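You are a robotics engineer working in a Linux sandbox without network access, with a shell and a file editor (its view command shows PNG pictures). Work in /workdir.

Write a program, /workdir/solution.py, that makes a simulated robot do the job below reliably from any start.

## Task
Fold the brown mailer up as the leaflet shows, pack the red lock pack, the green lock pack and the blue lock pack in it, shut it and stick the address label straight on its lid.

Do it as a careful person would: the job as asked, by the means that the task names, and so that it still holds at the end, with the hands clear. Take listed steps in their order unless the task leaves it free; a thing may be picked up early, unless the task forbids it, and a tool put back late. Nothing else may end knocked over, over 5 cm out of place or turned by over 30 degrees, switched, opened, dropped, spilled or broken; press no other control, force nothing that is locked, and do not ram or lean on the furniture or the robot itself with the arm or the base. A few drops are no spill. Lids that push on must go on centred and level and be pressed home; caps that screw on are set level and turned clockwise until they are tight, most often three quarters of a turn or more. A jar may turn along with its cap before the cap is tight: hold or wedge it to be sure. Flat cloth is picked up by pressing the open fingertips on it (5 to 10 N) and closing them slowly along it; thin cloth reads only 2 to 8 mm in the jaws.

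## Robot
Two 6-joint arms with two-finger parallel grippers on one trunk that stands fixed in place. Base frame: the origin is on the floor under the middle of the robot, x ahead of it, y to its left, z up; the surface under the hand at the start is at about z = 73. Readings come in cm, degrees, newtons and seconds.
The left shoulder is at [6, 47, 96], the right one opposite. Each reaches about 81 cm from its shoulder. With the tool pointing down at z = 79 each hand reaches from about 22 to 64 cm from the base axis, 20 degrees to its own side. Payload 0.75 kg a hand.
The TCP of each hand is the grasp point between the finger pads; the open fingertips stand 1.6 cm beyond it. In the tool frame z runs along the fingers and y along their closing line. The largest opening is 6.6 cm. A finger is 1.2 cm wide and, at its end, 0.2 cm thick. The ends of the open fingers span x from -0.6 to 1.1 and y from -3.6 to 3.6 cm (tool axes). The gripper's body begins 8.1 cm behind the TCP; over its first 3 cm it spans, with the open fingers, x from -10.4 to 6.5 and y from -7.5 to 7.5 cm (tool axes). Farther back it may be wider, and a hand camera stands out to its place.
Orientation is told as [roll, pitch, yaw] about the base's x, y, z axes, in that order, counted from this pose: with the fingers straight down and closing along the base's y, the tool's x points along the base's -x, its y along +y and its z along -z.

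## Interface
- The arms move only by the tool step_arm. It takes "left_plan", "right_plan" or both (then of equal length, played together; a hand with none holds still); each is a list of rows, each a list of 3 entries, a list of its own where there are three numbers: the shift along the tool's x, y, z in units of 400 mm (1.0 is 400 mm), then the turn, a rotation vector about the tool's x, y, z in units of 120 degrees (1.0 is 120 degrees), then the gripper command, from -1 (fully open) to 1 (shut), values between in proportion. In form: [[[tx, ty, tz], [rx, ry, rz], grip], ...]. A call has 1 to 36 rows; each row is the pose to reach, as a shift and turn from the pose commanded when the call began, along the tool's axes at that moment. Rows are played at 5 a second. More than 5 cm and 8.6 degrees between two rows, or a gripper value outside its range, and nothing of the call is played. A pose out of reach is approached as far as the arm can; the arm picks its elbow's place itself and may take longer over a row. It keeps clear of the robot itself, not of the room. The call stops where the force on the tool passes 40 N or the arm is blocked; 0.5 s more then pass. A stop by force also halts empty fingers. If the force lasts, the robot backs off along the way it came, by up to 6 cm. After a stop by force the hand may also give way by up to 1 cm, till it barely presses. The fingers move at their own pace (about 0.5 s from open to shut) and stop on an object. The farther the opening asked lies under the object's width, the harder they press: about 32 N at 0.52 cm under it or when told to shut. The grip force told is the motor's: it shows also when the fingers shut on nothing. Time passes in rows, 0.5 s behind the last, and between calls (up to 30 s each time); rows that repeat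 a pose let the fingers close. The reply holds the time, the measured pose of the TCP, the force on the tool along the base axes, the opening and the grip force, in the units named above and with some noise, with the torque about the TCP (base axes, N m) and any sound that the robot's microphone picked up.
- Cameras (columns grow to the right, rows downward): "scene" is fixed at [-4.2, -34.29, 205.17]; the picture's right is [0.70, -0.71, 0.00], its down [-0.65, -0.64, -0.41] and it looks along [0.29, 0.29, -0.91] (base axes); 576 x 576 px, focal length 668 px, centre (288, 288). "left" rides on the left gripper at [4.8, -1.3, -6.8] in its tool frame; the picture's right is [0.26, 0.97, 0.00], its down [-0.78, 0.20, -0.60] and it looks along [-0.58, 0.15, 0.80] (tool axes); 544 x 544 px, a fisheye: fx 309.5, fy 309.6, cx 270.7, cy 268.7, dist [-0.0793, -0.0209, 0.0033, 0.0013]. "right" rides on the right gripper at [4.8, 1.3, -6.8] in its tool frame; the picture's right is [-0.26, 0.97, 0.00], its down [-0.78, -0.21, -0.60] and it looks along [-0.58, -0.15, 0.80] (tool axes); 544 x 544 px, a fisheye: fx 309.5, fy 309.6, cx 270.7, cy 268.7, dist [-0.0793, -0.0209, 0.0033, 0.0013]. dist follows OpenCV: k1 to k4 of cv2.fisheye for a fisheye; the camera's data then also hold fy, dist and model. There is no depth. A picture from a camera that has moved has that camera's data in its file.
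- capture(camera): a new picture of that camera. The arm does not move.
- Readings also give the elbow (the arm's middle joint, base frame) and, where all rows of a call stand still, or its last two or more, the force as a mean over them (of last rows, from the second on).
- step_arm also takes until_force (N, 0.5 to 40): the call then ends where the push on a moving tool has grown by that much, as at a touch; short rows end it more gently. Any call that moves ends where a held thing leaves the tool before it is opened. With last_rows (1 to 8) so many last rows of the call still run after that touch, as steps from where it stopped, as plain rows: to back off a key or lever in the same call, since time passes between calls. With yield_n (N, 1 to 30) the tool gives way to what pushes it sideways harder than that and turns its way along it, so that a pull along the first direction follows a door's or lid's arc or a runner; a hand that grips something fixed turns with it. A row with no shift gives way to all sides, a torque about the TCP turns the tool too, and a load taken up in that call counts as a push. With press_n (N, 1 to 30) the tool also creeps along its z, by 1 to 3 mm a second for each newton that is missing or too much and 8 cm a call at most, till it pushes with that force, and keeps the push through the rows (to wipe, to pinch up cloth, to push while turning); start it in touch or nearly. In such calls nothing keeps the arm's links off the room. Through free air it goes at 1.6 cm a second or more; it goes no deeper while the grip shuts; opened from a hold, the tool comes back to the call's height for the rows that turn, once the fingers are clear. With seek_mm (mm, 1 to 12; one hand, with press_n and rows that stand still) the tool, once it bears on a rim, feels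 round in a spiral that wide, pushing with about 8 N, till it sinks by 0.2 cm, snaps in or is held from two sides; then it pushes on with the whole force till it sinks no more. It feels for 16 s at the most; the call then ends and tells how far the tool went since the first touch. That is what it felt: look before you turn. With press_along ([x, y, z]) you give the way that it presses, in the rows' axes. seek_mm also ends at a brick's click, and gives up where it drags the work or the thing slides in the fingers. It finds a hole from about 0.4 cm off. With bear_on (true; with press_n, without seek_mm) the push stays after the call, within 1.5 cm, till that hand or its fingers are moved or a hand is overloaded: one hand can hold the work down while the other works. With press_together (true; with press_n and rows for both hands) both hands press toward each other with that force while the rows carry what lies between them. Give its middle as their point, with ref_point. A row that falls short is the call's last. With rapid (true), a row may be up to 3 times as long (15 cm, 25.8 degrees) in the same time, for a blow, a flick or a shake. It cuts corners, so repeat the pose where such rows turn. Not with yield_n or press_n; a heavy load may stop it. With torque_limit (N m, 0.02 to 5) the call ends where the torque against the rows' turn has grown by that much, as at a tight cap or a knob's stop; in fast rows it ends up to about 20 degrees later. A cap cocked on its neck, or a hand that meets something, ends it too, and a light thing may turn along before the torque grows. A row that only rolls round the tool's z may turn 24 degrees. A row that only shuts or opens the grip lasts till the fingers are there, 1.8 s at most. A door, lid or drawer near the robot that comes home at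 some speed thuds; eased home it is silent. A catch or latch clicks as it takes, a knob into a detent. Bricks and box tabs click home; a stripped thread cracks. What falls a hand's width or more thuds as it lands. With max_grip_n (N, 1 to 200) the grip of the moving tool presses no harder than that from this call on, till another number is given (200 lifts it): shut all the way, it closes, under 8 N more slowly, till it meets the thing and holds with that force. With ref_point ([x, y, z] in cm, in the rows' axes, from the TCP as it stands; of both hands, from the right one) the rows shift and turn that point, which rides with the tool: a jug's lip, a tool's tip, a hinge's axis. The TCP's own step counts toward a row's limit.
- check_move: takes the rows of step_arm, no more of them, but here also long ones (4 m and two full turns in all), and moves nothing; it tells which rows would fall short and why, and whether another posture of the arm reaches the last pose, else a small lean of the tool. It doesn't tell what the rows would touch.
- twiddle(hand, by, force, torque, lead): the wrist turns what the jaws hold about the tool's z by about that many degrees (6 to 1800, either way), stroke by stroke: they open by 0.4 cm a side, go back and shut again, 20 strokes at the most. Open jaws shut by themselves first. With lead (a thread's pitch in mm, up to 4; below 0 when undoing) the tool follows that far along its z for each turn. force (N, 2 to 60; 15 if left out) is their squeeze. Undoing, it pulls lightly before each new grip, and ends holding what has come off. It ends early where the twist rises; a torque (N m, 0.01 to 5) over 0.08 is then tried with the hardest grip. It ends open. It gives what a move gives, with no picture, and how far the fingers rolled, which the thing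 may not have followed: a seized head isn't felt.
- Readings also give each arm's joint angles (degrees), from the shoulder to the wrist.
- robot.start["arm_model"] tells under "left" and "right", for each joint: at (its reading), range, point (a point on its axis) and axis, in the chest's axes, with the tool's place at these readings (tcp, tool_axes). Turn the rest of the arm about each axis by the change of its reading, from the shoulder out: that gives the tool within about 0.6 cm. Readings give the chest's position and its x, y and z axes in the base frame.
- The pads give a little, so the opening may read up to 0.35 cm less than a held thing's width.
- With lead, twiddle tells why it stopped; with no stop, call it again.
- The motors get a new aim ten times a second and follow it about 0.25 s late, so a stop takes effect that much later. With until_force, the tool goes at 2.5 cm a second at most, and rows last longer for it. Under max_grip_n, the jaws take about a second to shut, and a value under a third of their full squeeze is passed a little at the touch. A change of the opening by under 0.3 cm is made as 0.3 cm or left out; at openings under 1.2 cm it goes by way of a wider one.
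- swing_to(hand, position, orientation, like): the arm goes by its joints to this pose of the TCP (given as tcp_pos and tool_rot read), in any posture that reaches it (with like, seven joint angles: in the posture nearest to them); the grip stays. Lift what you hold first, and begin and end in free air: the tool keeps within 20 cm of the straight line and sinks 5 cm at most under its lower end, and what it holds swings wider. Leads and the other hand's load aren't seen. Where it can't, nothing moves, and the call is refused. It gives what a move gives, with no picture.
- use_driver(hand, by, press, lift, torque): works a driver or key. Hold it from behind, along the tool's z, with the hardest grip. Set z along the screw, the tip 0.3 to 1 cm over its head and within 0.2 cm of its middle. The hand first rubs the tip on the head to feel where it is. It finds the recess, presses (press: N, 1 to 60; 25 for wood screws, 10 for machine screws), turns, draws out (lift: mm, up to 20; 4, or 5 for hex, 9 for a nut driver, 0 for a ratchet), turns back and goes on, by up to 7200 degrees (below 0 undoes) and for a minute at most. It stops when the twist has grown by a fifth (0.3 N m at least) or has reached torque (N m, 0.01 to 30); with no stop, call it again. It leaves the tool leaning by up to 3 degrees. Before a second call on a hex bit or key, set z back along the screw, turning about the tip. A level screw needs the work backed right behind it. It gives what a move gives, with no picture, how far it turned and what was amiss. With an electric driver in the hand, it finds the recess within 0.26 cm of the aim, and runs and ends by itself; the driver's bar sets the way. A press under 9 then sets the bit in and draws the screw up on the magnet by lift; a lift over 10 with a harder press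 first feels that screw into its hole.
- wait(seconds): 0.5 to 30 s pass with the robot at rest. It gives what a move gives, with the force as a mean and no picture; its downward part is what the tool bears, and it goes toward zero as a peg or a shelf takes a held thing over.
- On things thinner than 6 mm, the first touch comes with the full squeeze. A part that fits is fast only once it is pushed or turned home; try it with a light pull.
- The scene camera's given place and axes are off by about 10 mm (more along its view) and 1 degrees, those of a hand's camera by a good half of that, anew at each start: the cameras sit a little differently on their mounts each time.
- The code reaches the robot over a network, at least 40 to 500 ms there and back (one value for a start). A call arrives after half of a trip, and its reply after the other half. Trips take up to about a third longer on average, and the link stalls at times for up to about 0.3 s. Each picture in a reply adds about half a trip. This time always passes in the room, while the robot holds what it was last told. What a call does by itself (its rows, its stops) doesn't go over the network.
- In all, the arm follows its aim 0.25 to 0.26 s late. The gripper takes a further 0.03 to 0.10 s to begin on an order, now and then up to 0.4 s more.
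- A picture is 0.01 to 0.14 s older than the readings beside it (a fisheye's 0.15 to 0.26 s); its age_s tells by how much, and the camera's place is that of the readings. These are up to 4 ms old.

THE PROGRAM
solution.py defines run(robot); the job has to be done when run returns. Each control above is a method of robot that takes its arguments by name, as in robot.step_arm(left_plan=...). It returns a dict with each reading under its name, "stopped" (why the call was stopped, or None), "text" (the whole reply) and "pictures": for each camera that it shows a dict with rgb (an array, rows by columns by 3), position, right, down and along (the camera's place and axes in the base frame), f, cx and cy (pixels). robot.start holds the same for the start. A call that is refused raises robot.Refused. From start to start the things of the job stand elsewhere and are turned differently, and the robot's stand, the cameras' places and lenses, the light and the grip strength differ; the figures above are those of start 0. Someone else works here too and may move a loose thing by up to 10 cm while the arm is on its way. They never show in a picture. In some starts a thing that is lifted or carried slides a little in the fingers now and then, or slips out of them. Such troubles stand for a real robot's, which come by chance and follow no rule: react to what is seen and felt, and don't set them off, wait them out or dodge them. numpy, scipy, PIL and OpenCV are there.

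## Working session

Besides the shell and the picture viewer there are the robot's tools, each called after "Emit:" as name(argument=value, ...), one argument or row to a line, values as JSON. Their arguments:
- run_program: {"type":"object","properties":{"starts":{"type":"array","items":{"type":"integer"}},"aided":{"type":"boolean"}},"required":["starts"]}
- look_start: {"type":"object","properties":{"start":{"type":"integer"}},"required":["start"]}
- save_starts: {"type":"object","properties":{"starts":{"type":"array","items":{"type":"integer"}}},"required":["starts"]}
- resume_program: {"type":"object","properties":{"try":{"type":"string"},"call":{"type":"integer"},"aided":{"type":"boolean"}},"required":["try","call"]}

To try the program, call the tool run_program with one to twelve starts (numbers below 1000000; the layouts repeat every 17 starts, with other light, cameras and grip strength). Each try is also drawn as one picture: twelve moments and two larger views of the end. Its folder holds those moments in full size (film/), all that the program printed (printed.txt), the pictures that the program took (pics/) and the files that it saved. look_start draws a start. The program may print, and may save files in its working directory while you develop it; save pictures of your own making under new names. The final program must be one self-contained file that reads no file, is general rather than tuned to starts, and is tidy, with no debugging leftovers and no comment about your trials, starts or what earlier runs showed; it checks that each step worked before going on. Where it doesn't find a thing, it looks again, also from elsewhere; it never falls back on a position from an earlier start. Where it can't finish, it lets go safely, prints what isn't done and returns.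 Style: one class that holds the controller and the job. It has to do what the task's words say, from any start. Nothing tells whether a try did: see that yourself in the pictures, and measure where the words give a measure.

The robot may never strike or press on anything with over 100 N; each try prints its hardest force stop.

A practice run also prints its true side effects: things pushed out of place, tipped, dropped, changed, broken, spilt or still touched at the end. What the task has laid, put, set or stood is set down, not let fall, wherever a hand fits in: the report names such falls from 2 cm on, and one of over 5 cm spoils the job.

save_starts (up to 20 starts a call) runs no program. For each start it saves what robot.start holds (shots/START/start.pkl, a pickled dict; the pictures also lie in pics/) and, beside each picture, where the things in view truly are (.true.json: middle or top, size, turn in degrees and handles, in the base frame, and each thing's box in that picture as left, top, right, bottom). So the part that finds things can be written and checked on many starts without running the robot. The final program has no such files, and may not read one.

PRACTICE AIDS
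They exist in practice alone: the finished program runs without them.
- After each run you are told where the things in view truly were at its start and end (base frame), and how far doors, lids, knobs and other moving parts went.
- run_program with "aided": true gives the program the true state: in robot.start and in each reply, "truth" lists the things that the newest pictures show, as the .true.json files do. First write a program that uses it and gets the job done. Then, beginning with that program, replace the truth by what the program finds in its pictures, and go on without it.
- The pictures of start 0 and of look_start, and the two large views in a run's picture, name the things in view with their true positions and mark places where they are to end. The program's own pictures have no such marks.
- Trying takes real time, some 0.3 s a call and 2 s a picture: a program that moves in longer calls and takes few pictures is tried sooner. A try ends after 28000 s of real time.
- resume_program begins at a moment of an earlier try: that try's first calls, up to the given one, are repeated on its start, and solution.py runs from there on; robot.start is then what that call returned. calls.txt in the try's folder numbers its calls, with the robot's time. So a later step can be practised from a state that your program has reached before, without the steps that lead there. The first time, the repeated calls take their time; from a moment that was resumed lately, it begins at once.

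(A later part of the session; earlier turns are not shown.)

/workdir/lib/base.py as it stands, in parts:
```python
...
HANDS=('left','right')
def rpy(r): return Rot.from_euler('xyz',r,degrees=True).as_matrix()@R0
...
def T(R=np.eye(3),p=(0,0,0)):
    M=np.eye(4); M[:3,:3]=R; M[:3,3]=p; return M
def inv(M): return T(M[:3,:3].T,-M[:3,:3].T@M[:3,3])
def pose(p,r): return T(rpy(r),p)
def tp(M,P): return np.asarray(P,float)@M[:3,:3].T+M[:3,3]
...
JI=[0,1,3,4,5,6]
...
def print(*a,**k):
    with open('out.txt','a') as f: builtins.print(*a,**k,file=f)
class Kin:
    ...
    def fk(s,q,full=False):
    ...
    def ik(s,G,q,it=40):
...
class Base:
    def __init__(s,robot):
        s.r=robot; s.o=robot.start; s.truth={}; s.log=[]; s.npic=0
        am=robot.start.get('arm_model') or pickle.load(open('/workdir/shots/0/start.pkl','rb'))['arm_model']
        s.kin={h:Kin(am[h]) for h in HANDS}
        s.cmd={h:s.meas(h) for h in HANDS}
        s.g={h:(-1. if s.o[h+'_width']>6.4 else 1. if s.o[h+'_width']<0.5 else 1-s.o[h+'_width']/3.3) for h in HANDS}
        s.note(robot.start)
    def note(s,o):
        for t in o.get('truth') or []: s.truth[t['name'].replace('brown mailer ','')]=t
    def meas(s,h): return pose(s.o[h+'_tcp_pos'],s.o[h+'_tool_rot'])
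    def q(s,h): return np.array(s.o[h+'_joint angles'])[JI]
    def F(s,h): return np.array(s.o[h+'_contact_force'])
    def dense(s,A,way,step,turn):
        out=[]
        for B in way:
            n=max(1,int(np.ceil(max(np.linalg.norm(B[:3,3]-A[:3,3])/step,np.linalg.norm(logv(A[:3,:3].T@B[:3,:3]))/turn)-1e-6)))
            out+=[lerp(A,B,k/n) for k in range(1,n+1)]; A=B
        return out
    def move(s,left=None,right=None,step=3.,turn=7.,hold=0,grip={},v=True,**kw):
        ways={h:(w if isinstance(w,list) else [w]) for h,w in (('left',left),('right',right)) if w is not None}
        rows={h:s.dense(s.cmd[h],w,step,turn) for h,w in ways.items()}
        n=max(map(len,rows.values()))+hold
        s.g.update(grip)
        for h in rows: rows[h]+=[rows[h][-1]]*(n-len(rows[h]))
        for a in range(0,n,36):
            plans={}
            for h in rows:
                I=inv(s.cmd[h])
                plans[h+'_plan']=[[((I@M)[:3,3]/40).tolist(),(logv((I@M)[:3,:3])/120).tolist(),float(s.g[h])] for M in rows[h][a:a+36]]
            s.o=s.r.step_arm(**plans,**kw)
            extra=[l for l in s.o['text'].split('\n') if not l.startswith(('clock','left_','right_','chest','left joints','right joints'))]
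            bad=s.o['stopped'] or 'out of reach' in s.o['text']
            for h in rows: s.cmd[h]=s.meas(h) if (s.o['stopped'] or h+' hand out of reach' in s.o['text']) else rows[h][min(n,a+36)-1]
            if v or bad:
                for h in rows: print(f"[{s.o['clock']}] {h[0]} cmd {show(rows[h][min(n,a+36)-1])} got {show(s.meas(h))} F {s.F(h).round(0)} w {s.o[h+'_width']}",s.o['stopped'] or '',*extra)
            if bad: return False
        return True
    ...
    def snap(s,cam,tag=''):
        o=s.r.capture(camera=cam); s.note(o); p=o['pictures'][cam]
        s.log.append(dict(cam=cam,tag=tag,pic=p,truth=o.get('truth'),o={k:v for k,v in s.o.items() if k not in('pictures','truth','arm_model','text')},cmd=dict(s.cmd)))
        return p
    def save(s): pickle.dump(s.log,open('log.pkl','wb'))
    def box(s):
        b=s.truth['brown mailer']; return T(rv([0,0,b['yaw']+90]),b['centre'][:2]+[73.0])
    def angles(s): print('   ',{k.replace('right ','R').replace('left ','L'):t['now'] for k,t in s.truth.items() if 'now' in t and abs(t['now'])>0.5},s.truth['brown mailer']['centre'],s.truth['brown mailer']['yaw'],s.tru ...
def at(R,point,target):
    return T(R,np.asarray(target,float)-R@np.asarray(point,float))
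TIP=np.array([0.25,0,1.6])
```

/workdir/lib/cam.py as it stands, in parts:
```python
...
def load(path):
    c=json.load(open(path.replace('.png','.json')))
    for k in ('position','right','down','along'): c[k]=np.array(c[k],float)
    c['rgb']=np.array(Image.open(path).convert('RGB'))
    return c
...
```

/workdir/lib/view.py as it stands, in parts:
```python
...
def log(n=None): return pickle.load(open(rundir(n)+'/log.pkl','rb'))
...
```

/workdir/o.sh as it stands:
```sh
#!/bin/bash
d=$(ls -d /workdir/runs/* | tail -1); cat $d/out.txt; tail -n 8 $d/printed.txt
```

View /workdir/tmp/a.png

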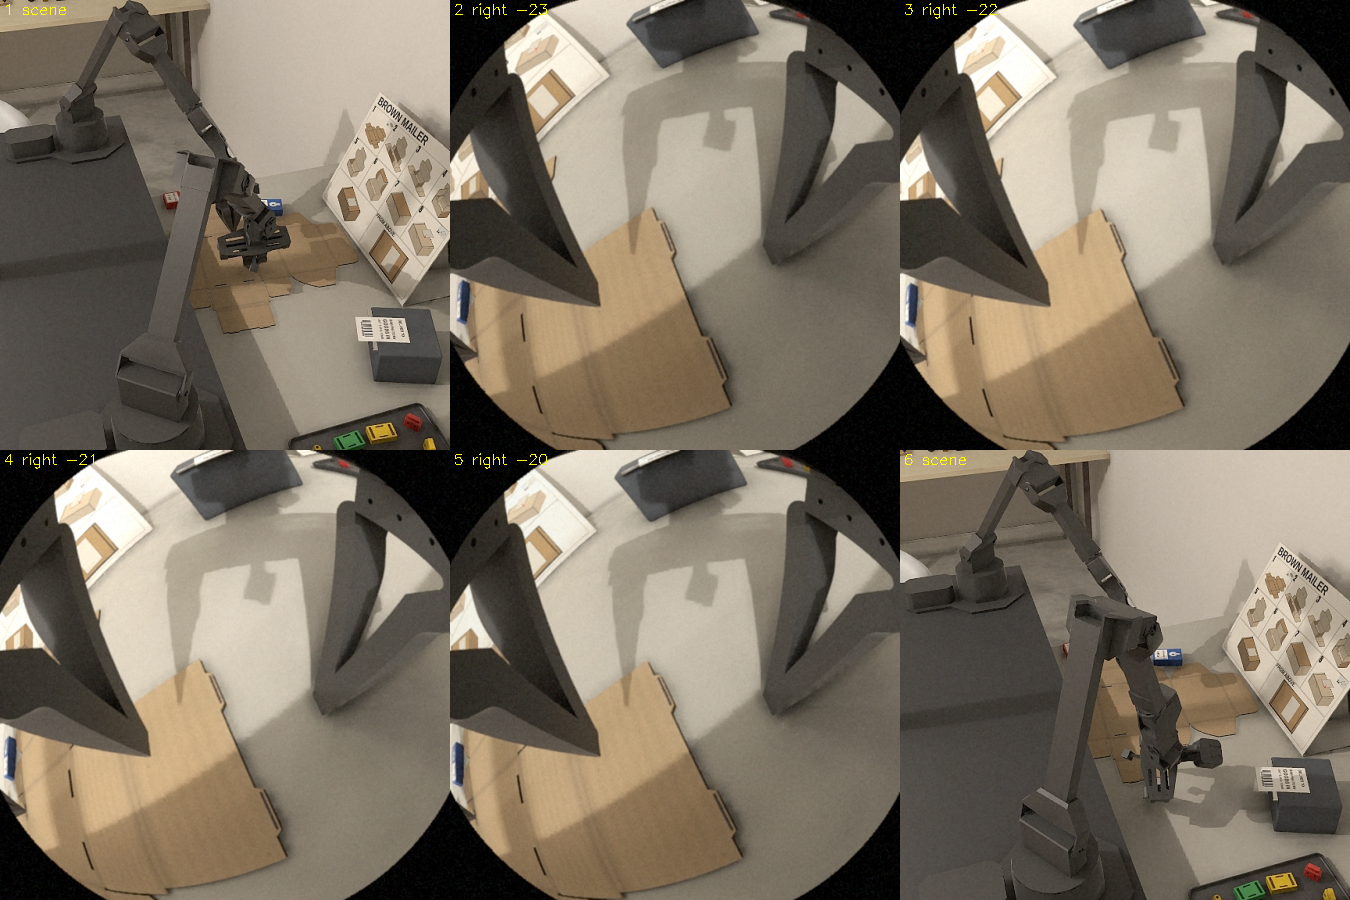

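```bash
cd /workdir && mkdir -p states && python3 - <<'EOF'
s=open('lib/base.py').read()
s=s.replace("""        s.note(robot.start)
    def note""","""        s.note(robot.start)
        s.states=[]; s.keep={}
        if s.o.get('clock',0)>0:
            import glob
            key=s.key(); best=None
            for f in sorted(glob.glob('/workdir/runs/*/states.pkl'))[-40:]:
                for k,st in pickle.load(open(f,'rb')):
                    d=np.abs(k-key).max()
                    if best is None or d<=best[0]: best=(d,st,f)
            print('resumed',best[0],best[2])
            s.cmd,s.g,tr,s.keep=best[1]; s.truth={**tr,**s.truth}
    def key(s): return np.r_[s.o['clock'],s.o['left_tcp_pos'],s.o['right_tcp_pos']]
    def remember(s):
        import copy
        s.states.append((s.key(),copy.deepcopy((s.cmd,s.g,s.truth,s.keep)))); pickle.dump(s.states,open('states.pkl','wb'))
    def note""")
s=s.replace("""            if v or bad:""","""            s.remember()
            if v or bad:""")
s=s.replace("s.o['stopped'] or '',*extra)","*[e[:130] for e in extra if not e.startswith('stops so')])")
open('lib/base.py','w').write(s)
EOF
cat > solution.py <<'EOF'
import sys; sys.path.insert(0,'/workdir/lib')
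from base import *
def run(robot):
    b=Base(robot); B=b.box()
    b.cmd['left']=T(p=[31.5,3,73])@at(rpy([0,-20,-90]),TIP,[3,7,-0.6])
    L0=b.cmd['left'].copy()
    for y in (2.5,3.5,4.5,5.5,6.5):
        b.move(left=T(p=[-0.1*y,-y,0])@L0,step=0.5,hold=1); b.snap('right',str(y)); b.angles()
    b.snap('scene')
    b.save()
EOF
cat runs/005_start4/calls.txt | tr '\n' ';'
```

```text
1 3.9 s step_arm;2 5.3 s step_arm;3 7.1 s step_arm;4 7.3 s capture;5 9.7 s step_arm;6 10.0 s capture;7 11.7 s step_arm;8 15.5 s step_arm;9 16.9 s step_arm;10 18.3 s step_arm;11 19.6 s step_arm;12 21.1 s step_arm;13 22.6 s step_arm;14 22.8 s capture;15 24.6 s step_arm;16 24.9 s capture;17 26.8 s step_arm;18 27.0 s capture;19 28.9 s step_arm;20 29.2 s capture;21 29.5 s capture;
```

```bash
cd /workdir && python3 - <<'EOF'
import pickle,numpy as np,sys
sys.path.insert(0,'lib')
from base import *
L=pickle.load(open('runs/005_start4/log.pkl','rb'))
e=L[2]
cmd={'left':e['cmd']['left'],'right':pose([28.9,-21.8,75.6],[30,0,-6])}
pickle.dump([(np.zeros(7),(cmd,{'left':1,'right':-1},{t['name'].replace('brown mailer ',''):t for t in e['truth']},{}))],open('runs/005_start4/states.pkl','wb'))
EOF
```

```text
(no output)
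```

Emit:
resume_program(
  try="005_start4",
  call=12,
  aided=true,
)

```text
start 4: the program ran to its end; ended at 32 s after 11 calls; force stops 0; side effects: order box is still touched; order box right inner is still touched; picture: runs/006_start4/film.png
truly, at the start (base frame, cm): brown mailer middle [28.7, -3.6, 73.1], turned -103.0 degrees; red lock pack middle [26.3, 26.7, 74.0], turned -96.0 degrees; brown mailer inside top [29.1, -3.6, 73.3], turned -103.0 degrees; green lock pack middle [37.5, 25.1, 74.0], turned 89.0 degrees; blue lock pack middle [45.9, 14.7, 74.0], turned -88.0 degrees; address label middle [49.5, -35.0, 80.5], turned -111.0 degrees; brown mailer left inner wall middle [33.1, 15.4, 73.1], turned to 0.0 degrees (shut 90.0, open 0.0); brown mailer left wall top middle [32.3, 12.0, 73.1], turned to 0.0 degrees (shut 90.0, open 0.0); brown mailer left back ear middle [40.0, 5.7, 73.1], turned to 0.0 degrees (shut 90.0, open 0.0); brown mailer left outer wall middle [31.5, 8.6, 73.1], turned to -0.0 degrees (shut 90.0, open 0.0); brown mailer right back ear middle [34.7, -16.9, 73.1], turned to 0.0 degrees (shut 90.0, open 0.0); brown mailer left lid wing middle [48.6, 2.6, 73.1], turned to 0.0 degrees (shut 90.0, open 0.0); brown mailer right outer wall middle [25.8, -15.7, 73.1], turned to -0.0 degrees (shut 90.0, open 0.0); brown mailer right wall top middle [25.0, -19.1, 73.1], turned to 0.0 degrees (shut 90.0, open 0.0); brown mailer back wall middle [37.5, -5.6, 73.1], turned to -0.0 degrees (shut 90.0, open 0.0); brown mailer right inner wall middle [24.3, -22.5, 73.1], turned to 0.0 degrees (shut 90.0, open 0.0)
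truly, at the end (base frame, cm): brown mailer middle [31.9, -2.2, 73.1], turned -95.0 degrees; red lock pack middle [26.2, 27.1, 74.0], turned -91.0 degrees; brown mailer inside top [32.3, -2.3, 73.3], turned -95.0 degrees; green lock pack middle [37.6, 26.2, 74.0], turned 84.0 degrees; blue lock pack middle [46.5, 16.5, 74.0], turned -106.0 degrees; address label middle [49.5, -35.0, 80.5], turned -111.0 degrees; brown mailer right inner wall middle [30.1, -21.5, 73.2], turned to 0.0 degrees (shut 90.0, open 0.0); brown mailer right wall top middle [30.4, -18.1, 73.2], turned to -0.0 degrees (shut 90.0, open 0.0); brown mailer left outer wall middle [33.1, 10.2, 73.2], turned to 0.0 degrees (shut 90.0, open 0.0); brown mailer left back ear middle [41.9, 8.5, 73.2], turned to 0.3 degrees (shut 90.0, open 0.0); brown mailer right outer wall middle [30.7, -14.7, 73.2], turned to -0.0 degrees (shut 90.0, open 0.0); brown mailer back wall middle [40.9, -3.1, 73.1], turned to 0.0 degrees (shut 90.0, open 0.0); brown mailer left wall top middle [33.4, 13.7, 73.2], turned to -0.0 degrees (shut 90.0, open 0.0); brown mailer right front ear middle [21.9, -12.9, 73.2], turned to -0.0 degrees (shut 90.0, open 0.0); brown mailer left inner wall middle [33.7, 17.1, 73.2], turned to -0.0 degrees (shut 90.0, open 0.0); brown mailer left front ear middle [24.1, 10.2, 73.2], turned to 0.0 degrees (shut 90.0, open 0.0)
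truly, parts that move: brown mailer left inner wall turns from 90 (shut) to 0 (open) degrees: 0 at the start, 0 to 0 on the way, -0 at the end; brown mailer left wall top turns from 90 (shut) to 0 (open) degrees: 0 at the start, 0 to 0 on the way, -0 at the end; brown mailer left back ear turns from 90 (shut) to 0 (open) degrees: 0 at the start, 0 to 0.4 on the way, 0.3 at the end; brown mailer left outer wall turns from 90 (shut) to 0 (open) degrees: -0 at the start, -0 to 0.2 on the way, 0 at the end; brown mailer right back ear turns from 90 (shut) to 0 (open) degrees: 0 at the start, 0 to 0.1 on the way, 0.1 at the end; brown mailer left lid wing turns from 90 (shut) to 0 (open) degrees: 0 at the start, 0 to 0.1 on the way, 0.1 at the end; brown mailer right outer wall turns from 90 (shut) to 0 (open) degrees: -0 at the start, -0 to -0 on the way, -0 at the end; brown mailer right wall top turns from 90 (shut) to 0 (open) degrees: 0 at the start, 0 to 0 on the way, -0 at the end
```

```bash
cd /workdir && ./o.sh; python3 lib/view.py - "range(6)" 3 450
```

```text
resumed 76.22 /workdir/runs/005_start4/states.pkl
[23.3] l cmd 34.2 7.8 74.0/0 -20 -90 got 35.1 8.3 74.8/1 -20 -90 F [-6. 10. 12.] w 0.0
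    {} [31.7, 0.6, 73.1] -95.0 0
[25.3] l cmd 34.1 6.8 74.0/0 -20 -90 got 35.1 7.3 74.8/1 -20 -89 F [-5. 10.  8.] w 0.0
    {} [31.8, -0.4, 73.1] -95.0 0
[27.3] l cmd 34.0 5.8 74.0/0 -20 -90 got 35.0 6.2 74.8/1 -20 -90 F [-6.  9.  8.] w 0.0
    {} [31.7, -1.4, 73.1] -95.0 0
[29.3] l cmd 34.0 4.8 74.0/0 -20 -90 got 35.0 5.4 74.8/1 -20 -89 F [-7. 12. 11.] w 0.0
    {} [31.8, -2.2, 73.1] -95.0 0
[31.2] l cmd 33.9 3.8 74.0/0 -20 -90 got 35.3 4.7 74.8/1 -20 -89 F [-7. 15. 12.] w 0.0
    {} [31.9, -2.2, 73.1] -95.0 0
```

View /workdir/tmp/a.png

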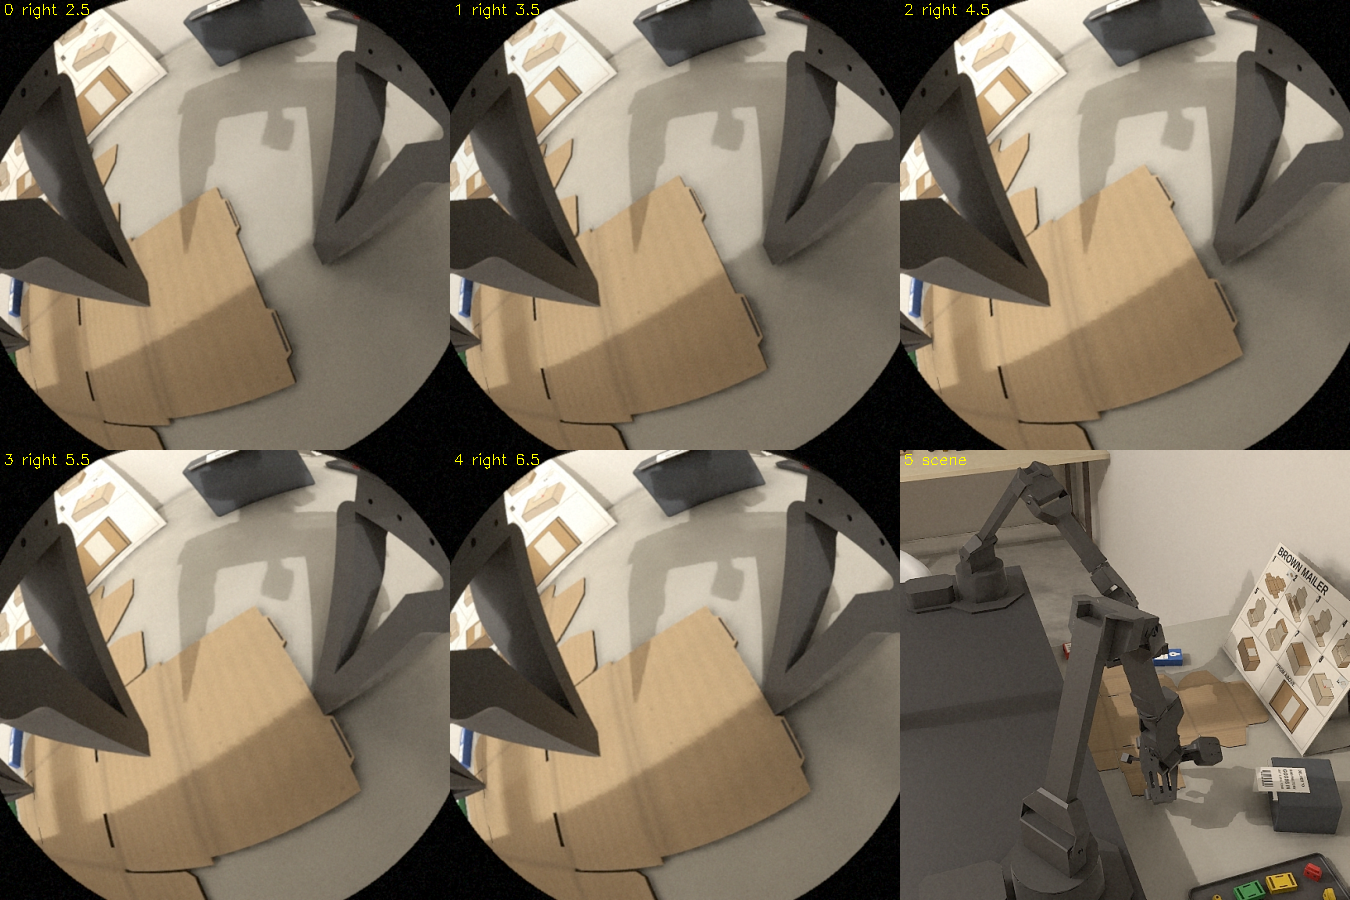

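```bash
cd /workdir && cat runs/006_start4/calls.txt | tr '\n' ';'; cat > solution.py <<'EOF'
import sys; sys.path.insert(0,'/workdir/lib')
from base import *
def run(robot):
    b=Base(robot); B=b.box()
    b.move(left=T(p=[0.3,0.5,-0.5])@b.cmd['left'],hold=1)
    R0_=b.cmd['right'].copy()
    for y,z in ((0.3,0.7),(0.6,1.3),(0.9,2),(1.5,3),(3,4.5)):
        b.move(right=T(p=[0.1*y,y,z])@R0_,step=0.3,hold=1); b.snap('right',str(y)); b.angles()
    b.snap('scene')
    b.save()
EOF
```

```text
1 3.9 s step_arm;2 5.3 s step_arm;3 7.1 s step_arm;4 7.3 s capture;5 9.7 s step_arm;6 10.0 s capture;7 11.7 s step_arm;8 15.5 s step_arm;9 16.9 s step_arm;10 18.3 s step_arm;11 19.6 s step_arm;12 21.1 s step_arm;13 23.3 s step_arm;14 23.6 s capture;15 25.3 s step_arm;16 25.6 s capture;17 27.3 s step_arm;18 27.5 s capture;19 29.3 s step_arm;20 29.5 s capture;21 31.2 s step_arm;22 31.5 s capture;23 32.0 s capture;
```

Emit:
resume_program(
  try="006_start4",
  call=21,
  aided=true,
)

```text
start 4: the program ran to its end; ended at 44 s after 12 calls; force stops 0; side effects: order box is still touched; order box right inner is still touched; picture: runs/007_start4/film.png
truly, at the start (base frame, cm): brown mailer middle [28.7, -3.6, 73.1], turned -103.0 degrees; red lock pack middle [26.3, 26.7, 74.0], turned -96.0 degrees; brown mailer inside top [29.1, -3.6, 73.3], turned -103.0 degrees; green lock pack middle [37.5, 25.1, 74.0], turned 89.0 degrees; blue lock pack middle [45.9, 14.7, 74.0], turned -88.0 degrees; address label middle [49.5, -35.0, 80.5], turned -111.0 degrees; brown mailer left inner wall middle [33.1, 15.4, 73.1], turned to 0.0 degrees (shut 90.0, open 0.0); brown mailer left wall top middle [32.3, 12.0, 73.1], turned to 0.0 degrees (shut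 90.0, open 0.0); brown mailer left back ear middle [40.0, 5.7, 73.1], turned to 0.0 degrees (shut 90.0, open 0.0); brown mailer left outer wall middle [31.5, 8.6, 73.1], turned to -0.0 degrees (shut 90.0, open 0.0); brown mailer right back ear middle [34.7, -16.9, 73.1], turned to 0.0 degrees (shut 90.0, open 0.0); brown mailer left lid wing middle [48.6, 2.6, 73.1], turned to 0.0 degrees (shut 90.0, open 0.0); brown mailer right outer wall middle [25.8, -15.7, 73.1], turned to -0.0 degrees (shut 90.0, open 0.0); brown mailer right wall top middle [25.0, -19.1, 73.1], turned to 0.0 degrees (shut 90.0, open 0.0); brown mailer back wall middle [37.5, -5.6, 73.1], turned to -0.0 degrees (shut 90.0, open 0.0); brown mailer right inner wall middle [24.3, -22.5, 73.1], turned to 0.0 degrees (shut 90.0, open 0.0)
truly, at the end (base frame, cm): brown mailer middle [32.4, -1.6, 73.1], turned -96.0 degrees; red lock pack middle [26.2, 27.1, 74.0], turned -91.0 degrees; brown mailer inside top [32.8, -1.6, 73.3], turned -96.0 degrees; green lock pack middle [37.6, 26.2, 74.0], turned 84.0 degrees; blue lock pack middle [46.5, 16.5, 74.0], turned -106.0 degrees; address label middle [49.5, -35.0, 80.5], turned -111.0 degrees; brown mailer right inner wall middle [30.3, -20.5, 74.8], turned to 16.6 degrees (shut 90.0, open 0.0); brown mailer left outer wall middle [33.7, 10.8, 73.2], turned to 0.1 degrees (shut 90.0, open 0.0); brown mailer right wall top middle [30.7, -17.5, 73.2], turned to 12.7 degrees (shut 90.0, open 0.0); brown mailer left back ear middle [42.5, 9.0, 73.2], turned to 0.3 degrees (shut 90.0, open 0.0); brown mailer back wall middle [41.4, -2.6, 73.1], turned to 0.0 degrees (shut 90.0, open 0.0); brown mailer right outer wall middle [31.0, -14.0, 73.1], turned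 to -0.1 degrees (shut 90.0, open 0.0); brown mailer left wall top middle [34.1, 14.3, 73.2], turned to -0.0 degrees (shut 90.0, open 0.0); brown mailer right front ear middle [22.3, -12.2, 73.2], turned to -0.0 degrees (shut 90.0, open 0.0); brown mailer left inner wall middle [34.5, 17.7, 73.2], turned to -0.0 degrees (shut 90.0, open 0.0); brown mailer left front ear middle [24.8, 10.9, 73.2], turned to 0.1 degrees (shut 90.0, open 0.0)
truly, parts that move: brown mailer left inner wall turns from 90 (shut) to 0 (open) degrees: 0 at the start, 0 to 0 on the way, -0 at the end; brown mailer left wall top turns from 90 (shut) to 0 (open) degrees: 0 at the start, 0 to 0 on the way, -0 at the end; brown mailer left back ear turns from 90 (shut) to 0 (open) degrees: 0 at the start, 0 to 0.4 on the way, 0.3 at the end; brown mailer left outer wall turns from 90 (shut) to 0 (open) degrees: -0 at the start, -0 to 0.2 on the way, 0.1 at the end; brown mailer right back ear turns from 90 (shut) to 0 (open) degrees: 0 at the start, 0 to 0 on the way, 0 at the end; brown mailer left lid wing turns from 90 (shut) to 0 (open) degrees: 0 at the start, 0 to 0 on the way, 0 at the end; brown mailer right outer wall turns from 90 (shut) to 0 (open) degrees: -0 at the start, -0.1 to 1.8 on the way, -0.1 at the end; brown mailer right wall top turns from 90 (shut) to 0 (open) degrees: 0 at the start, 0 to 12.7 on the way, 12.7 at the end
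```

```bash
cd /workdir && ./o.sh; python3 lib/view.py - "range(6)" 3 450
```

```text
resumed 0.029999999999986926 /workdir/runs/006_start4/states.pkl
[32.5] l cmd 34.1 4.3 73.5/0 -20 -90 got 35.4 4.7 74.8/1 -20 -89 F [-5. 13. 18.] w 0.0
[34.0] r cmd 28.9 -21.5 76.3/30 0 -6 got 28.8 -21.8 76.1/30 1 -6 F [ 1. -3. -5.] w 6.6
    {} [31.9, -2.3, 73.1] -96.0 0
[36.0] r cmd 29.0 -21.2 76.9/30 0 -6 got 28.7 -21.8 76.4/29 1 -6 F [ 1. -4. -6.] w 6.6
    {'Router wall': 1.4} [31.9, -2.3, 73.1] -96.0 0
[37.9] r cmd 29.0 -20.9 77.6/30 0 -6 got 28.7 -21.8 76.9/29 1 -7 F [-2. -8. -7.] w 6.6
    {'Rinner wall': 1.9, 'Rwall top': 2.1, 'Router wall': 1.8} [31.9, -2.3, 73.1] -96.0 0
[40.1] r cmd 29.0 -20.3 78.6/30 0 -6 got 28.7 -21.7 77.6/28 1 -7 F [ -5. -14.  -4.] w 6.6
    {'Rinner wall': 7.8, 'Rwall top': 7.2} [31.9, -2.3, 73.1] -96.0 0
[43.1] r cmd 29.2 -18.8 80.1/30 0 -6 got 29.2 -20.5 79.0/28 1 -7 F [ -6. -17.  -1.] w 6.6
    {'Rinner wall': 16.4, 'Rwall top': 12.7} [32.4, -1.6, 73.1] -96.0 0
```

View /workdir/tmp/a.png

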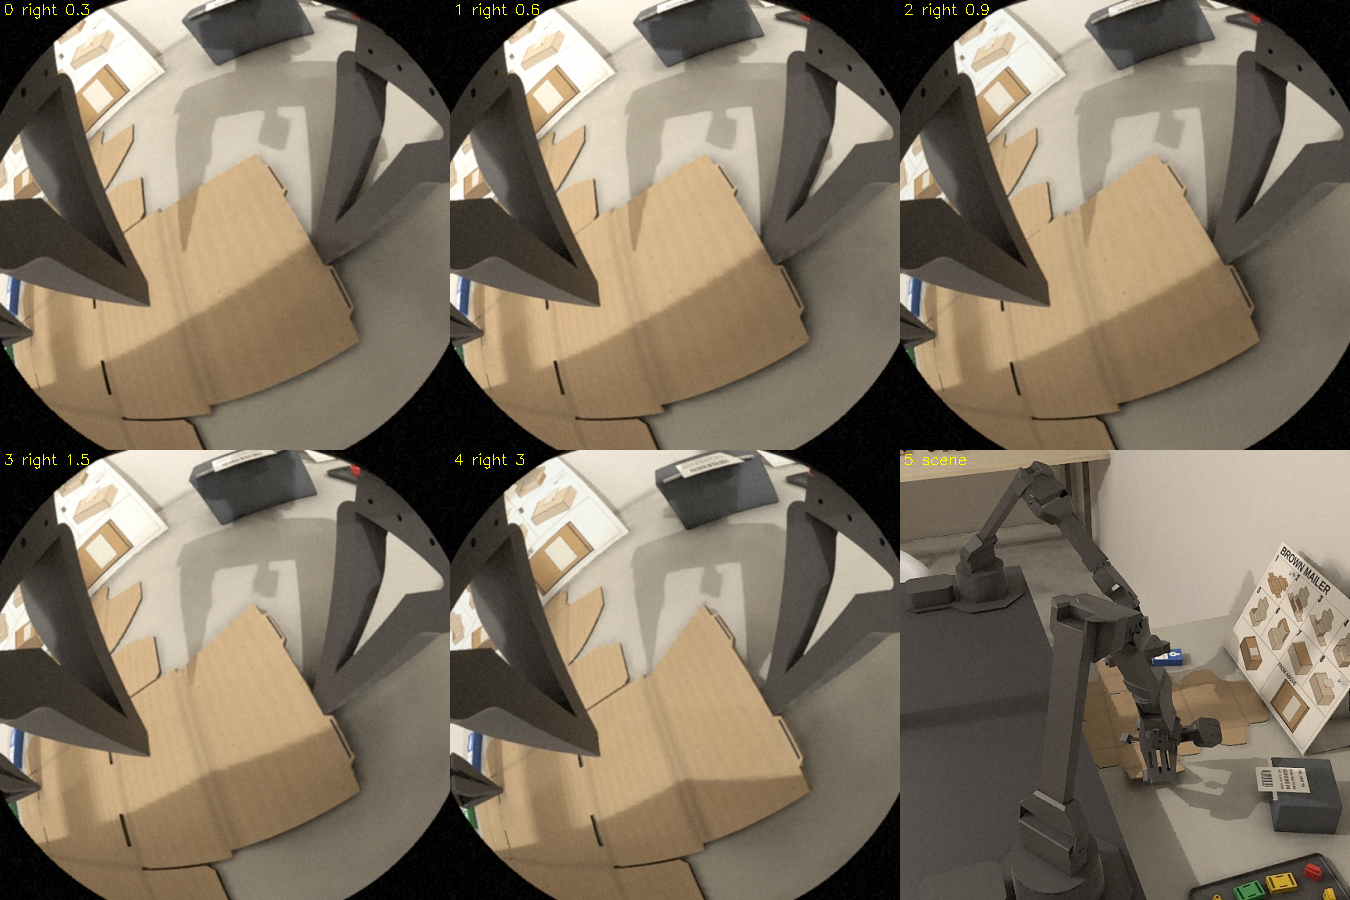

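```bash
cd /workdir && cat > solution.py <<'EOF'
import sys; sys.path.insert(0,'/workdir/lib')
from base import *
def run(robot):
    b=Base(robot); b.snap('right'); B=b.box()
    low=TIP+[0,-3.5,0]
    def P(a,r,tilt=30,c=-16): return T(p=[-0.3,-0.4,0])@B@at(rpy([tilt,0,0]),low,[0,c-r*np.cos(np.radians(a)),0.15+r*np.sin(np.radians(a))])
    b.move(right=[P(40,6),P(55,6)],step=0.5,hold=1); b.snap('right'); b.angles()
    b.move(right=[P(45,8)],step=0.5,hold=1); b.snap('right'); b.angles()
    robot.wait(seconds=5); b.snap('right'); b.angles()
    b.move(right=[P(10,9)],hold=1,grip={'right':1}); b.snap('right'); b.angles()
    low=TIP
    b.move(right=[P(12,5)],hold=1); b.snap('right'); b.angles()
    for a in (70,100,130,155):
        b.move(right=[P(x,4.5) for x in np.linspace(30,a,6)],step=1,hold=1); b.snap('right',a); b.angles()
        b.move(right=[P(x,4.5) for x in np.linspace(a,20,6)],step=1,hold=1); b.snap('right',a); b.angles()
    robot.wait(seconds=10); b.snap('right'); b.angles()
    robot.wait(seconds=30); b.snap('right'); b.angles()
    b.save()
EOF
```

```text
(no output)
```

Emit:
resume_program(
  try="007_start4",
  call=31,
  aided=true,
)

```text
start 4: the program ran to its end; ended at 129 s after 31 calls; force stops 0; side effects: order box is still touched; picture: runs/008_start4/film.png
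truly, at the start (base frame, cm): brown mailer middle [28.7, -3.6, 73.1], turned -103.0 degrees; red lock pack middle [26.3, 26.7, 74.0], turned -96.0 degrees; brown mailer inside top [29.1, -3.6, 73.3], turned -103.0 degrees; green lock pack middle [37.5, 25.1, 74.0], turned 89.0 degrees; blue lock pack middle [45.9, 14.7, 74.0], turned -88.0 degrees; address label middle [49.5, -35.0, 80.5], turned -111.0 degrees; brown mailer left inner wall middle [33.1, 15.4, 73.1], turned to 0.0 degrees (shut 90.0, open 0.0); brown mailer left wall top middle [32.3, 12.0, 73.1], turned to 0.0 degrees (shut 90.0, open 0.0); brown mailer left back ear middle [40.0, 5.7, 73.1], turned to 0.0 degrees (shut 90.0, open 0.0); brown mailer left outer wall middle [31.5, 8.6, 73.1], turned to -0.0 degrees (shut 90.0, open 0.0); brown mailer right back ear middle [34.7, -16.9, 73.1], turned to 0.0 degrees (shut 90.0, open 0.0); brown mailer left lid wing middle [48.6, 2.6, 73.1], turned to 0.0 degrees (shut 90.0, open 0.0); brown mailer right outer wall middle [25.8, -15.7, 73.1], turned to -0.0 degrees (shut 90.0, open 0.0); brown mailer right wall top middle [25.0, -19.1, 73.1], turned to 0.0 degrees (shut 90.0, open 0.0); brown mailer back wall middle [37.5, -5.6, 73.1], turned to -0.0 degrees (shut 90.0, open 0.0); brown mailer right inner wall middle [24.3, -22.5, 73.1], turned to 0.0 degrees (shut 90.0, open 0.0)
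truly, at the end (base frame, cm): brown mailer middle [32.6, -2.1, 73.1], turned -94.0 degrees; red lock pack middle [26.2, 27.1, 74.0], turned -91.0 degrees; brown mailer inside top [33.0, -2.2, 73.3], turned -94.0 degrees; green lock pack middle [37.6, 26.2, 74.0], turned 84.0 degrees; blue lock pack middle [46.5, 16.5, 74.0], turned -106.0 degrees; address label middle [49.5, -35.0, 80.5], turned -111.0 degrees; brown mailer right inner wall middle [31.2, -21.4, 73.7], turned to 8.2 degrees (shut 90.0, open 0.0); brown mailer right wall top middle [31.4, -18.1, 73.2], turned to 2.1 degrees (shut 90.0, open 0.0); brown mailer left outer wall middle [33.6, 10.3, 73.2], turned to 0.0 degrees (shut 90.0, open 0.0); brown mailer left back ear middle [42.4, 8.8, 73.2], turned to 0.3 degrees (shut 90.0, open 0.0); brown mailer back wall middle [41.7, -2.8, 73.1], turned to 0.0 degrees (shut 90.0, open 0.0); brown mailer right outer wall middle [31.7, -14.6, 73.2], turned to -0.0 degrees (shut 90.0, open 0.0); brown mailer left wall top middle [33.8, 13.8, 73.2], turned to -0.0 degrees (shut 90.0, open 0.0); brown mailer right front ear middle [22.8, -13.0, 73.2], turned to -0.0 degrees (shut 90.0, open 0.0); brown mailer left front ear middle [24.6, 10.1, 73.2], turned to 0.1 degrees (shut 90.0, open 0.0); brown mailer left inner wall middle [34.1, 17.2, 73.2], turned to -0.0 degrees (shut 90.0, open 0.0)
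truly, parts that move: brown mailer left inner wall turns from 90 (shut) to 0 (open) degrees: 0 at the start, 0 to 0 on the way, -0 at the end; brown mailer left wall top turns from 90 (shut) to 0 (open) degrees: 0 at the start, 0 to 0 on the way, -0 at the end; brown mailer left back ear turns from 90 (shut) to 0 (open) degrees: 0 at the start, 0 to 0.3 on the way, 0.3 at the end; brown mailer left outer wall turns from 90 (shut) to 0 (open) degrees: -0 at the start, -0 to 0.1 on the way, 0 at the end; brown mailer right back ear turns from 90 (shut) to 0 (open) degrees: 0 at the start, 0 to 0.1 on the way, 0.1 at the end; brown mailer left lid wing turns from 90 (shut) to 0 (open) degrees: 0 at the start, 0 to 0 on the way, 0 at the end; brown mailer right outer wall turns from 90 (shut) to 0 (open) degrees: -0 at the start, -0.1 to 1.8 on the way, -0 at the end; brown mailer right wall top turns from 90 (shut) to 0 (open) degrees: 0 at the start, 0 to 17.2 on the way, 2.1 at the end
```

```bash
cd /workdir && ./o.sh; python3 lib/view.py - "range(15)" 5 320
```

```text
resumed 0.030000000000001137 /workdir/runs/007_start4/states.pkl
[46.0] r cmd 30.5 -19.1 81.2/30 0 -6 got 30.1 -19.9 80.5/29 1 -7 F [-5. -8. -2.] w 6.6
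    {'Rinner wall': 27.6, 'Rwall top': 17.2} [32.7, -1.8, 73.1] -94.0 0
[48.4] r cmd 30.3 -21.3 81.9/30 0 -6 got 30.3 -20.9 81.8/30 0 -6 F [ 6.  5. -7.] w 6.6
    {'Rinner wall': 8.2, 'Rwall top': 2.0} [32.7, -1.8, 73.1] -94.0 0
    {'Rinner wall': 8.2, 'Rwall top': 2.0} [32.7, -1.9, 73.1] -94.0 0
[56.5] r cmd 30.0 -24.5 77.8/30 0 -6 got 30.1 -23.8 78.6/31 -0 -6 F [1. 1. 4.] w 0.0
    {'Rinner wall': 8.2, 'Rwall top': 2.1} [32.7, -1.9, 73.1] -94.0 0
[58.1] r cmd 30.1 -23.6 75.6/30 0 -6 got 30.0 -23.3 76.1/31 0 -6 F [-4. -3.  6.] w 0.0
    {'Rinner wall': 8.2, 'Rwall top': 2.1} [32.7, -1.9, 73.1] -94.0 0
[60.9] r cmd 30.4 -20.3 78.8/30 0 -6 got 30.1 -20.4 78.3/30 1 -6 F [-1. -2. -5.] w 0.0
    {'Rinner wall': 8.2, 'Rwall top': 2.1} [32.7, -1.9, 73.1] -94.0 0
[63.4] r cmd 30.2 -22.9 76.1/30 0 -6 got 30.5 -22.5 76.7/31 -1 -6 F [2. 2. 2.] w 0.0
    {'Rinner wall': 8.2, 'Rwall top': 2.1} [32.7, -2.0, 73.1] -94.0 0
[67.0] r cmd 30.7 -18.0 79.0/30 0 -6 got 30.4 -18.0 79.3/30 0 -6 F [-4. -4.  2.] w 0.0
    {'Rinner wall': 8.2, 'Rwall top': 2.1} [32.7, -2.0, 73.1] -94.0 0
[70.6] r cmd 30.2 -22.9 76.1/30 0 -6 got 30.5 -22.4 76.7/31 -1 -6 F [1. 1. 3.] w 0.0
    {'Rinner wall': 8.2, 'Rwall top': 2.1} [32.7, -2.0, 73.1] -94.0 0
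[74.2] r cmd 30.9 -15.9 78.0/30 0 -6 got 30.8 -15.8 78.4/30 0 -6 F [-4. -5.  4.] w 0.0
    {'Rinner wall': 8.2, 'Rwall top': 2.1} [32.7, -2.0, 73.1] -94.0 0
[77.8] r cmd 30.2 -22.9 76.1/30 0 -6 got 30.6 -22.4 76.6/31 -1 -6 F [2. 1. 2.] w 0.0
    {'Rinner wall': 8.2, 'Rwall top': 2.1} [32.7, -2.0, 73.1] -94.0 0
[81.4] r cmd 31.0 -14.7 76.4/30 0 -6 got 30.8 -14.7 76.8/30 0 -6 F [-4. -6.  5.] w 0.0
    {'Rinner wall': 8.2, 'Rwall top': 2.1} [32.7, -2.0, 73.1] -94.0 0
[86.0] r cmd 30.2 -22.9 76.1/30 0 -6 got 30.5 -22.4 76.8/31 -1 -6 F [2. 2. 3.] w 0.0
    {'Rinner wall': 8.2, 'Rwall top': 2.1} [32.7, -2.0, 73.1] -94.0 0
    {'Rinner wall': 8.2, 'Rwall top': 2.1} [32.6, -2.1, 73.1] -94.0 0
    {'Rinner wall': 8.2, 'Rwall top': 2.1} [32.6, -2.1, 73.1] -94.0 0
```

View /workdir/tmp/a.png

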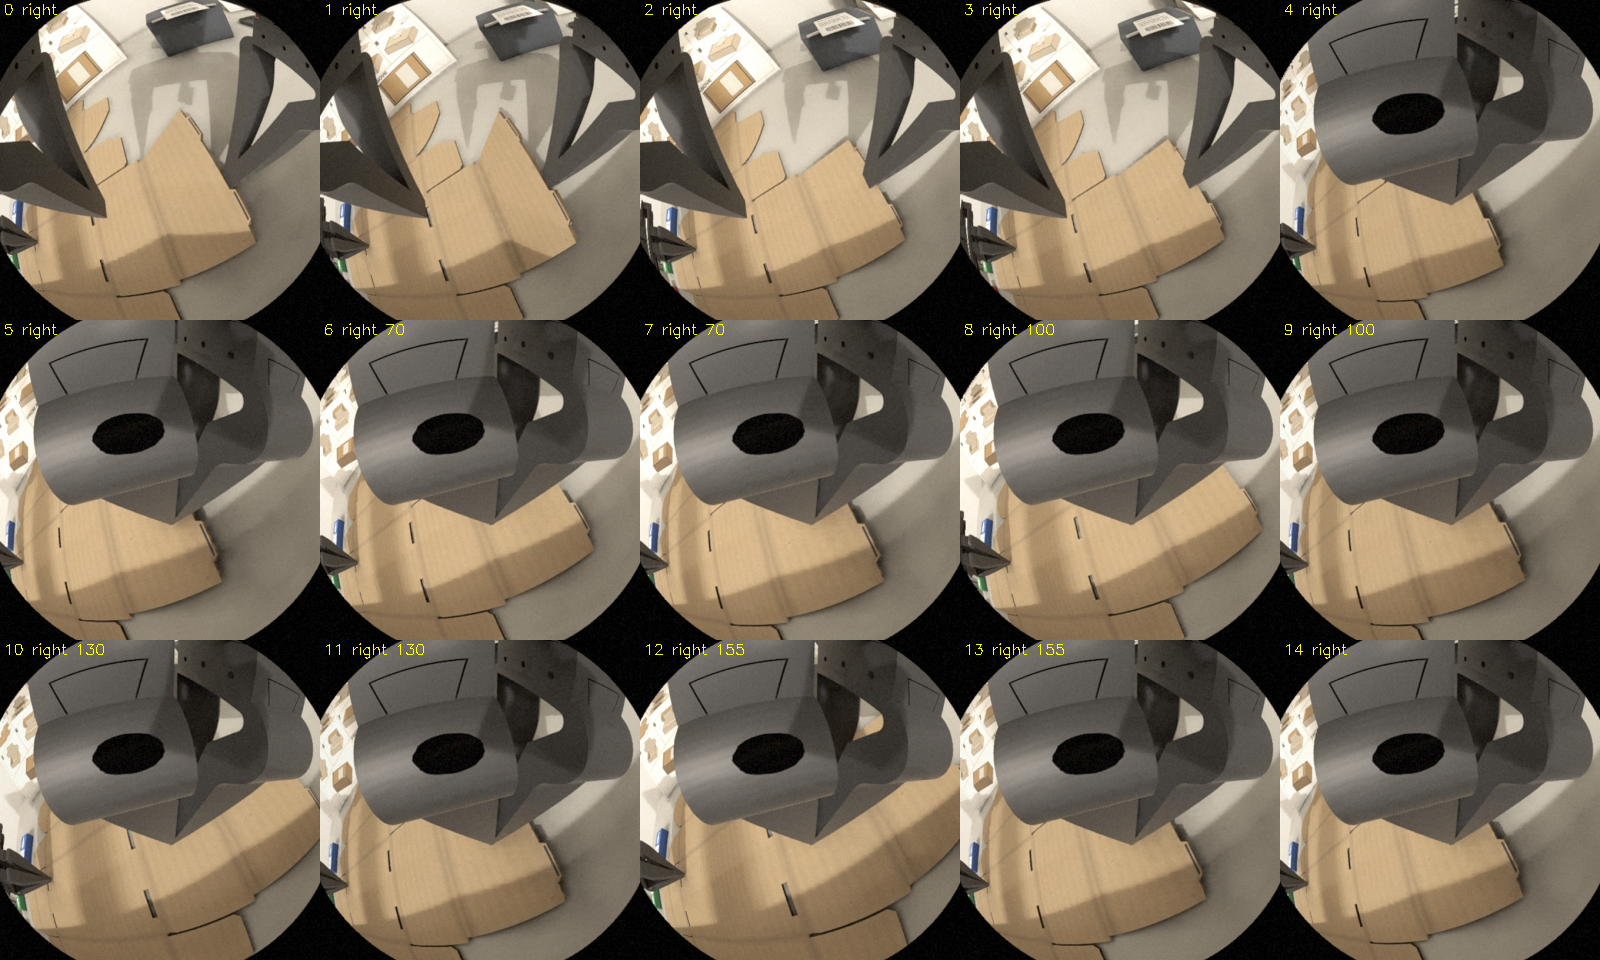

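```bash
cd /workdir && cat > tmp/fr.py <<'EOF'
import sys; sys.path.insert(0,'/workdir/lib')
from fit0 import *
am=pickle.load(open('shots/4/start.pkl','rb'))['arm_model']
K={h:Kin(am[h]) for h in HANDS}
for run,idx in ((3,range(3,14)),(8,range(2,14))):
    L=view.log(run); prev=None
    for i in idx:
        e=L[i]; h=e['cam']; q=np.array(e['o'][h+'_joint angles'])[JI]; Mm=pose(e['o'][h+'_tcp_pos'],e['o'][h+'_tool_rot'])
        qm,_=K[h].ik(Mm,q); qc,err=K[h].ik(e['cmd'][h],q)
        M,J,_=K[h].fk(q,True); J=J*np.array([.01,.01,.01,1,1,1])[:,None]
        tau=J.T@np.r_[e['o'][h+'_contact_force'],e['o'][h+'_torque']]
        print(i,'fk',(M[:3,3]-Mm[:3,3]).round(1),'mv',(qc-prev).round(0) if prev is not None else '', 'err',(qm-qc),'tau',tau); prev=qc
EOF
python3 tmp/fr.py
```

```text
3 fk [ 0.  0. -0.] mv  err [-0.29  1.37 -0.26  0.66 -0.12 -0.88] tau [-0.69  0.03 -3.42  0.33 -2.32  0.01]
4 fk [ 0. -0. -0.] mv [ 21.  19. -35. -18.  -3.  27.] err [-0.32 -1.18  2.4   0.08 -1.4  -0.54] tau [ 0.16  1.79  4.7   0.14  3.5  -0.03]
5 fk [-0.   0.1  0. ] mv [ -9. -27.  48.  -0. -21. -69.] err [ 0.1   0.93  0.2   0.1  -0.73 -0.16] tau [ 0.24  0.07 -3.71  0.09 -2.35 -0.02]
6 fk [-0.  0.  0.] mv [ -6.   3.  -1.  -0.  -3. -36.] err [-0.11 -0.03  0.64  0.42 -0.71 -0.36] tau [-0.17  0.43  3.31  0.05  2.08  0.08]
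7 fk [-0.  0. -0.] mv [  3.  15. -35.  -0.  20. -37.] err [-0.5  -1.11  1.89  0.4  -1.29 -0.5 ] tau [-0.2   1.26  4.01 -0.01  2.64  0.04]
8 fk [ 0. -0.  0.] mv [ -8. -22.  44.  21. -35.  17.] err [ 0.14  1.14 -0.2   0.66 -0.24 -1.07] tau [-0.39  0.17 -3.11  0.13 -1.7  -0.07]
9 fk [-0.  0. -0.] mv [ -0.   8.   3.  59. -10. -55.] err [-0.52 -0.52 -0.12  0.35  0.46 -0.91] tau [ 0.37 -1.94 -1.5   0.24  0.05 -0.07]
10 fk [-0. -0. -0.] mv [ 11.   2. -23. -80.  33. 126.] err [-0.42 -0.56  0.97  0.23 -0.86 -0.63] tau [0.07 0.85 3.27 0.15 1.81 0.05]
11 fk [0.  0.  0.1] mv [ 2. -3.  2.  0.  2. 92.] err [-0.45  1.02  0.48  0.04 -0.99 -0.46] tau [-0.19  0.98 -1.89  0.04 -1.89  0.05]
12 fk [ 0.  -0.  -0.1] mv [-12.  -5.  18.  37. -31. -86.] err [-0.2  -0.04  0.19  1.97 -0.27 -2.18] tau [-0.16 -1.95 -2.34  0.28 -0.62 -0.05]
13 fk [-0. -0. -0.] mv [ -4.  -6. -15. -30.  46.  23.] err [ 0.16  1.16  1.01  0.73 -1.27 -0.46] tau [ 0.2   2.18  0.68  0.13 -0.86  0.03]
2 fk [ 0.1 -0.  -0. ] mv  err [ 0.55  0.64 -0.6   0.09 -0.03  0.53] tau [-0.67  1.24 -1.88  0.27 -1.33  0.05]
3 fk [ 0.1 -0.  -0. ] mv [0. 0. 0. 0. 0. 0.] err [ 0.55  0.64 -0.6   0.09 -0.03  0.53] tau [-0.67  1.24 -1.88  0.27 -1.33  0.05]
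4 fk [ 0.  0. -0.] mv [ -5.   6.   4.  19.  -1. -26.] err [ 0.73 -0.97 -0.53 -0.5   0.47  1.25] tau [ 0.31 -1.34 -1.22  0.14  0.47 -0.09]
5 fk [ 0.  0. -0.] mv [  2.   6.  -2.  10.  -1. -10.] err [ 0.4  -0.97  0.03 -1.31  0.38  2.17] tau [ 0.37 -0.79  1.5  -0.35  0.68 -0.09]
6 fk [0. 0. 0.] mv [  5.  -5.  -4. -16.  -1.  23.] err [-0.07  0.86  0.06  0.3   0.45 -0.05] tau [-0.16  1.92  1.59 -0.24 -0.06  0.02]
7 fk [ 0.  0. -0.] mv [ -4.   4.   3.  14.   1. -19.] err [ 0.22 -0.8  -0.55 -0.67  0.23  0.95] tau [-0.   -1.42 -1.78  0.25 -0.02 -0.04]
8 fk [ 0.  0. -0.] mv [  8.  -3.  -7. -17.  -1.  26.] err [-0.06 -0.74  0.5  -0.09  0.49  0.4 ] tau [ 0.2   0.13  2.08 -0.24  0.72  0.05]
9 fk [-0.  0. -0.] mv [ -8.   3.   7.  17.   1. -26.] err [ 0.36 -0.73 -0.57 -0.43  0.17  0.83] tau [ 0.02 -1.29 -1.32  0.13  0.   -0.08]
10 fk [ 0. -0.  0.] mv [ 10.   1. -10. -16.  -3.  27.] err [-0.03 -0.7   0.07 -0.89  0.49  0.9 ] tau [ 0.32 -0.36  1.86 -0.32  0.79 -0.06]
11 fk [ 0.  0. -0.] mv [-10.  -1.  10.  16.   3. -27.] err [ 0.27 -0.65 -0.57 -0.23  0.17  0.62] tau [-0.21 -1.24 -1.32  0.14 -0.13 -0.07]
12 fk [ 0.  0. -0.] mv [ 12.   4. -12. -11.  -4.  23.] err [ 0.04 -0.79  0.49 -0.17  0.33  0.39] tau [ 0.19 -0.71  1.98 -0.38  0.72 -0.1 ]
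13 fk [-0.  0. -0.] mv [-12.  -4.  12.  11.   4. -23.] err [ 0.43 -0.98 -0.51 -0.9   0.19  1.31] tau [ 0.12 -1.59 -1.66  0.23  0.08 -0.03]
```

```bash
cd /workdir && cat > solution.py <<'EOF'
import sys; sys.path.insert(0,'/workdir/lib')
from base import *
def run(robot):
    b=Base(robot); b.snap('right'); B=b.box()
    low=TIP
    def P(a,r,tilt=35,c=-16): return T(p=[-0.3,-0.4,0])@B@at(rpy([tilt,0,0]),low,[0,c-r*np.cos(np.radians(a)),0.15+r*np.sin(np.radians(a))])
    b.move(right=[P(20,9),P(0,8.5)],hold=1); b.move(right=[P(-2,8.5)],hold=1); print(tp(inv(B)@b.meas('right'),TIP))
    b.move(right=[P(0,5.5)],step=0.5,hold=1); print(tp(inv(B)@b.meas('right'),TIP)); b.snap('right'); b.angles()
    for a in (50,80,110,135,160):
        b.move(right=[P(x,4.5) for x in np.linspace(15,a,6)],step=1,hold=1,v=False); b.snap('right',a); b.angles()
        b.move(right=[P(x,4.5) for x in np.linspace(a,15,6)],step=1,hold=1,v=False); b.snap('right',a); b.angles()
    robot.wait(seconds=10); b.snap('right'); b.angles()
    robot.wait(seconds=30); b.snap('right'); b.angles()
    b.save()
EOF
```

```text
(no output)
```

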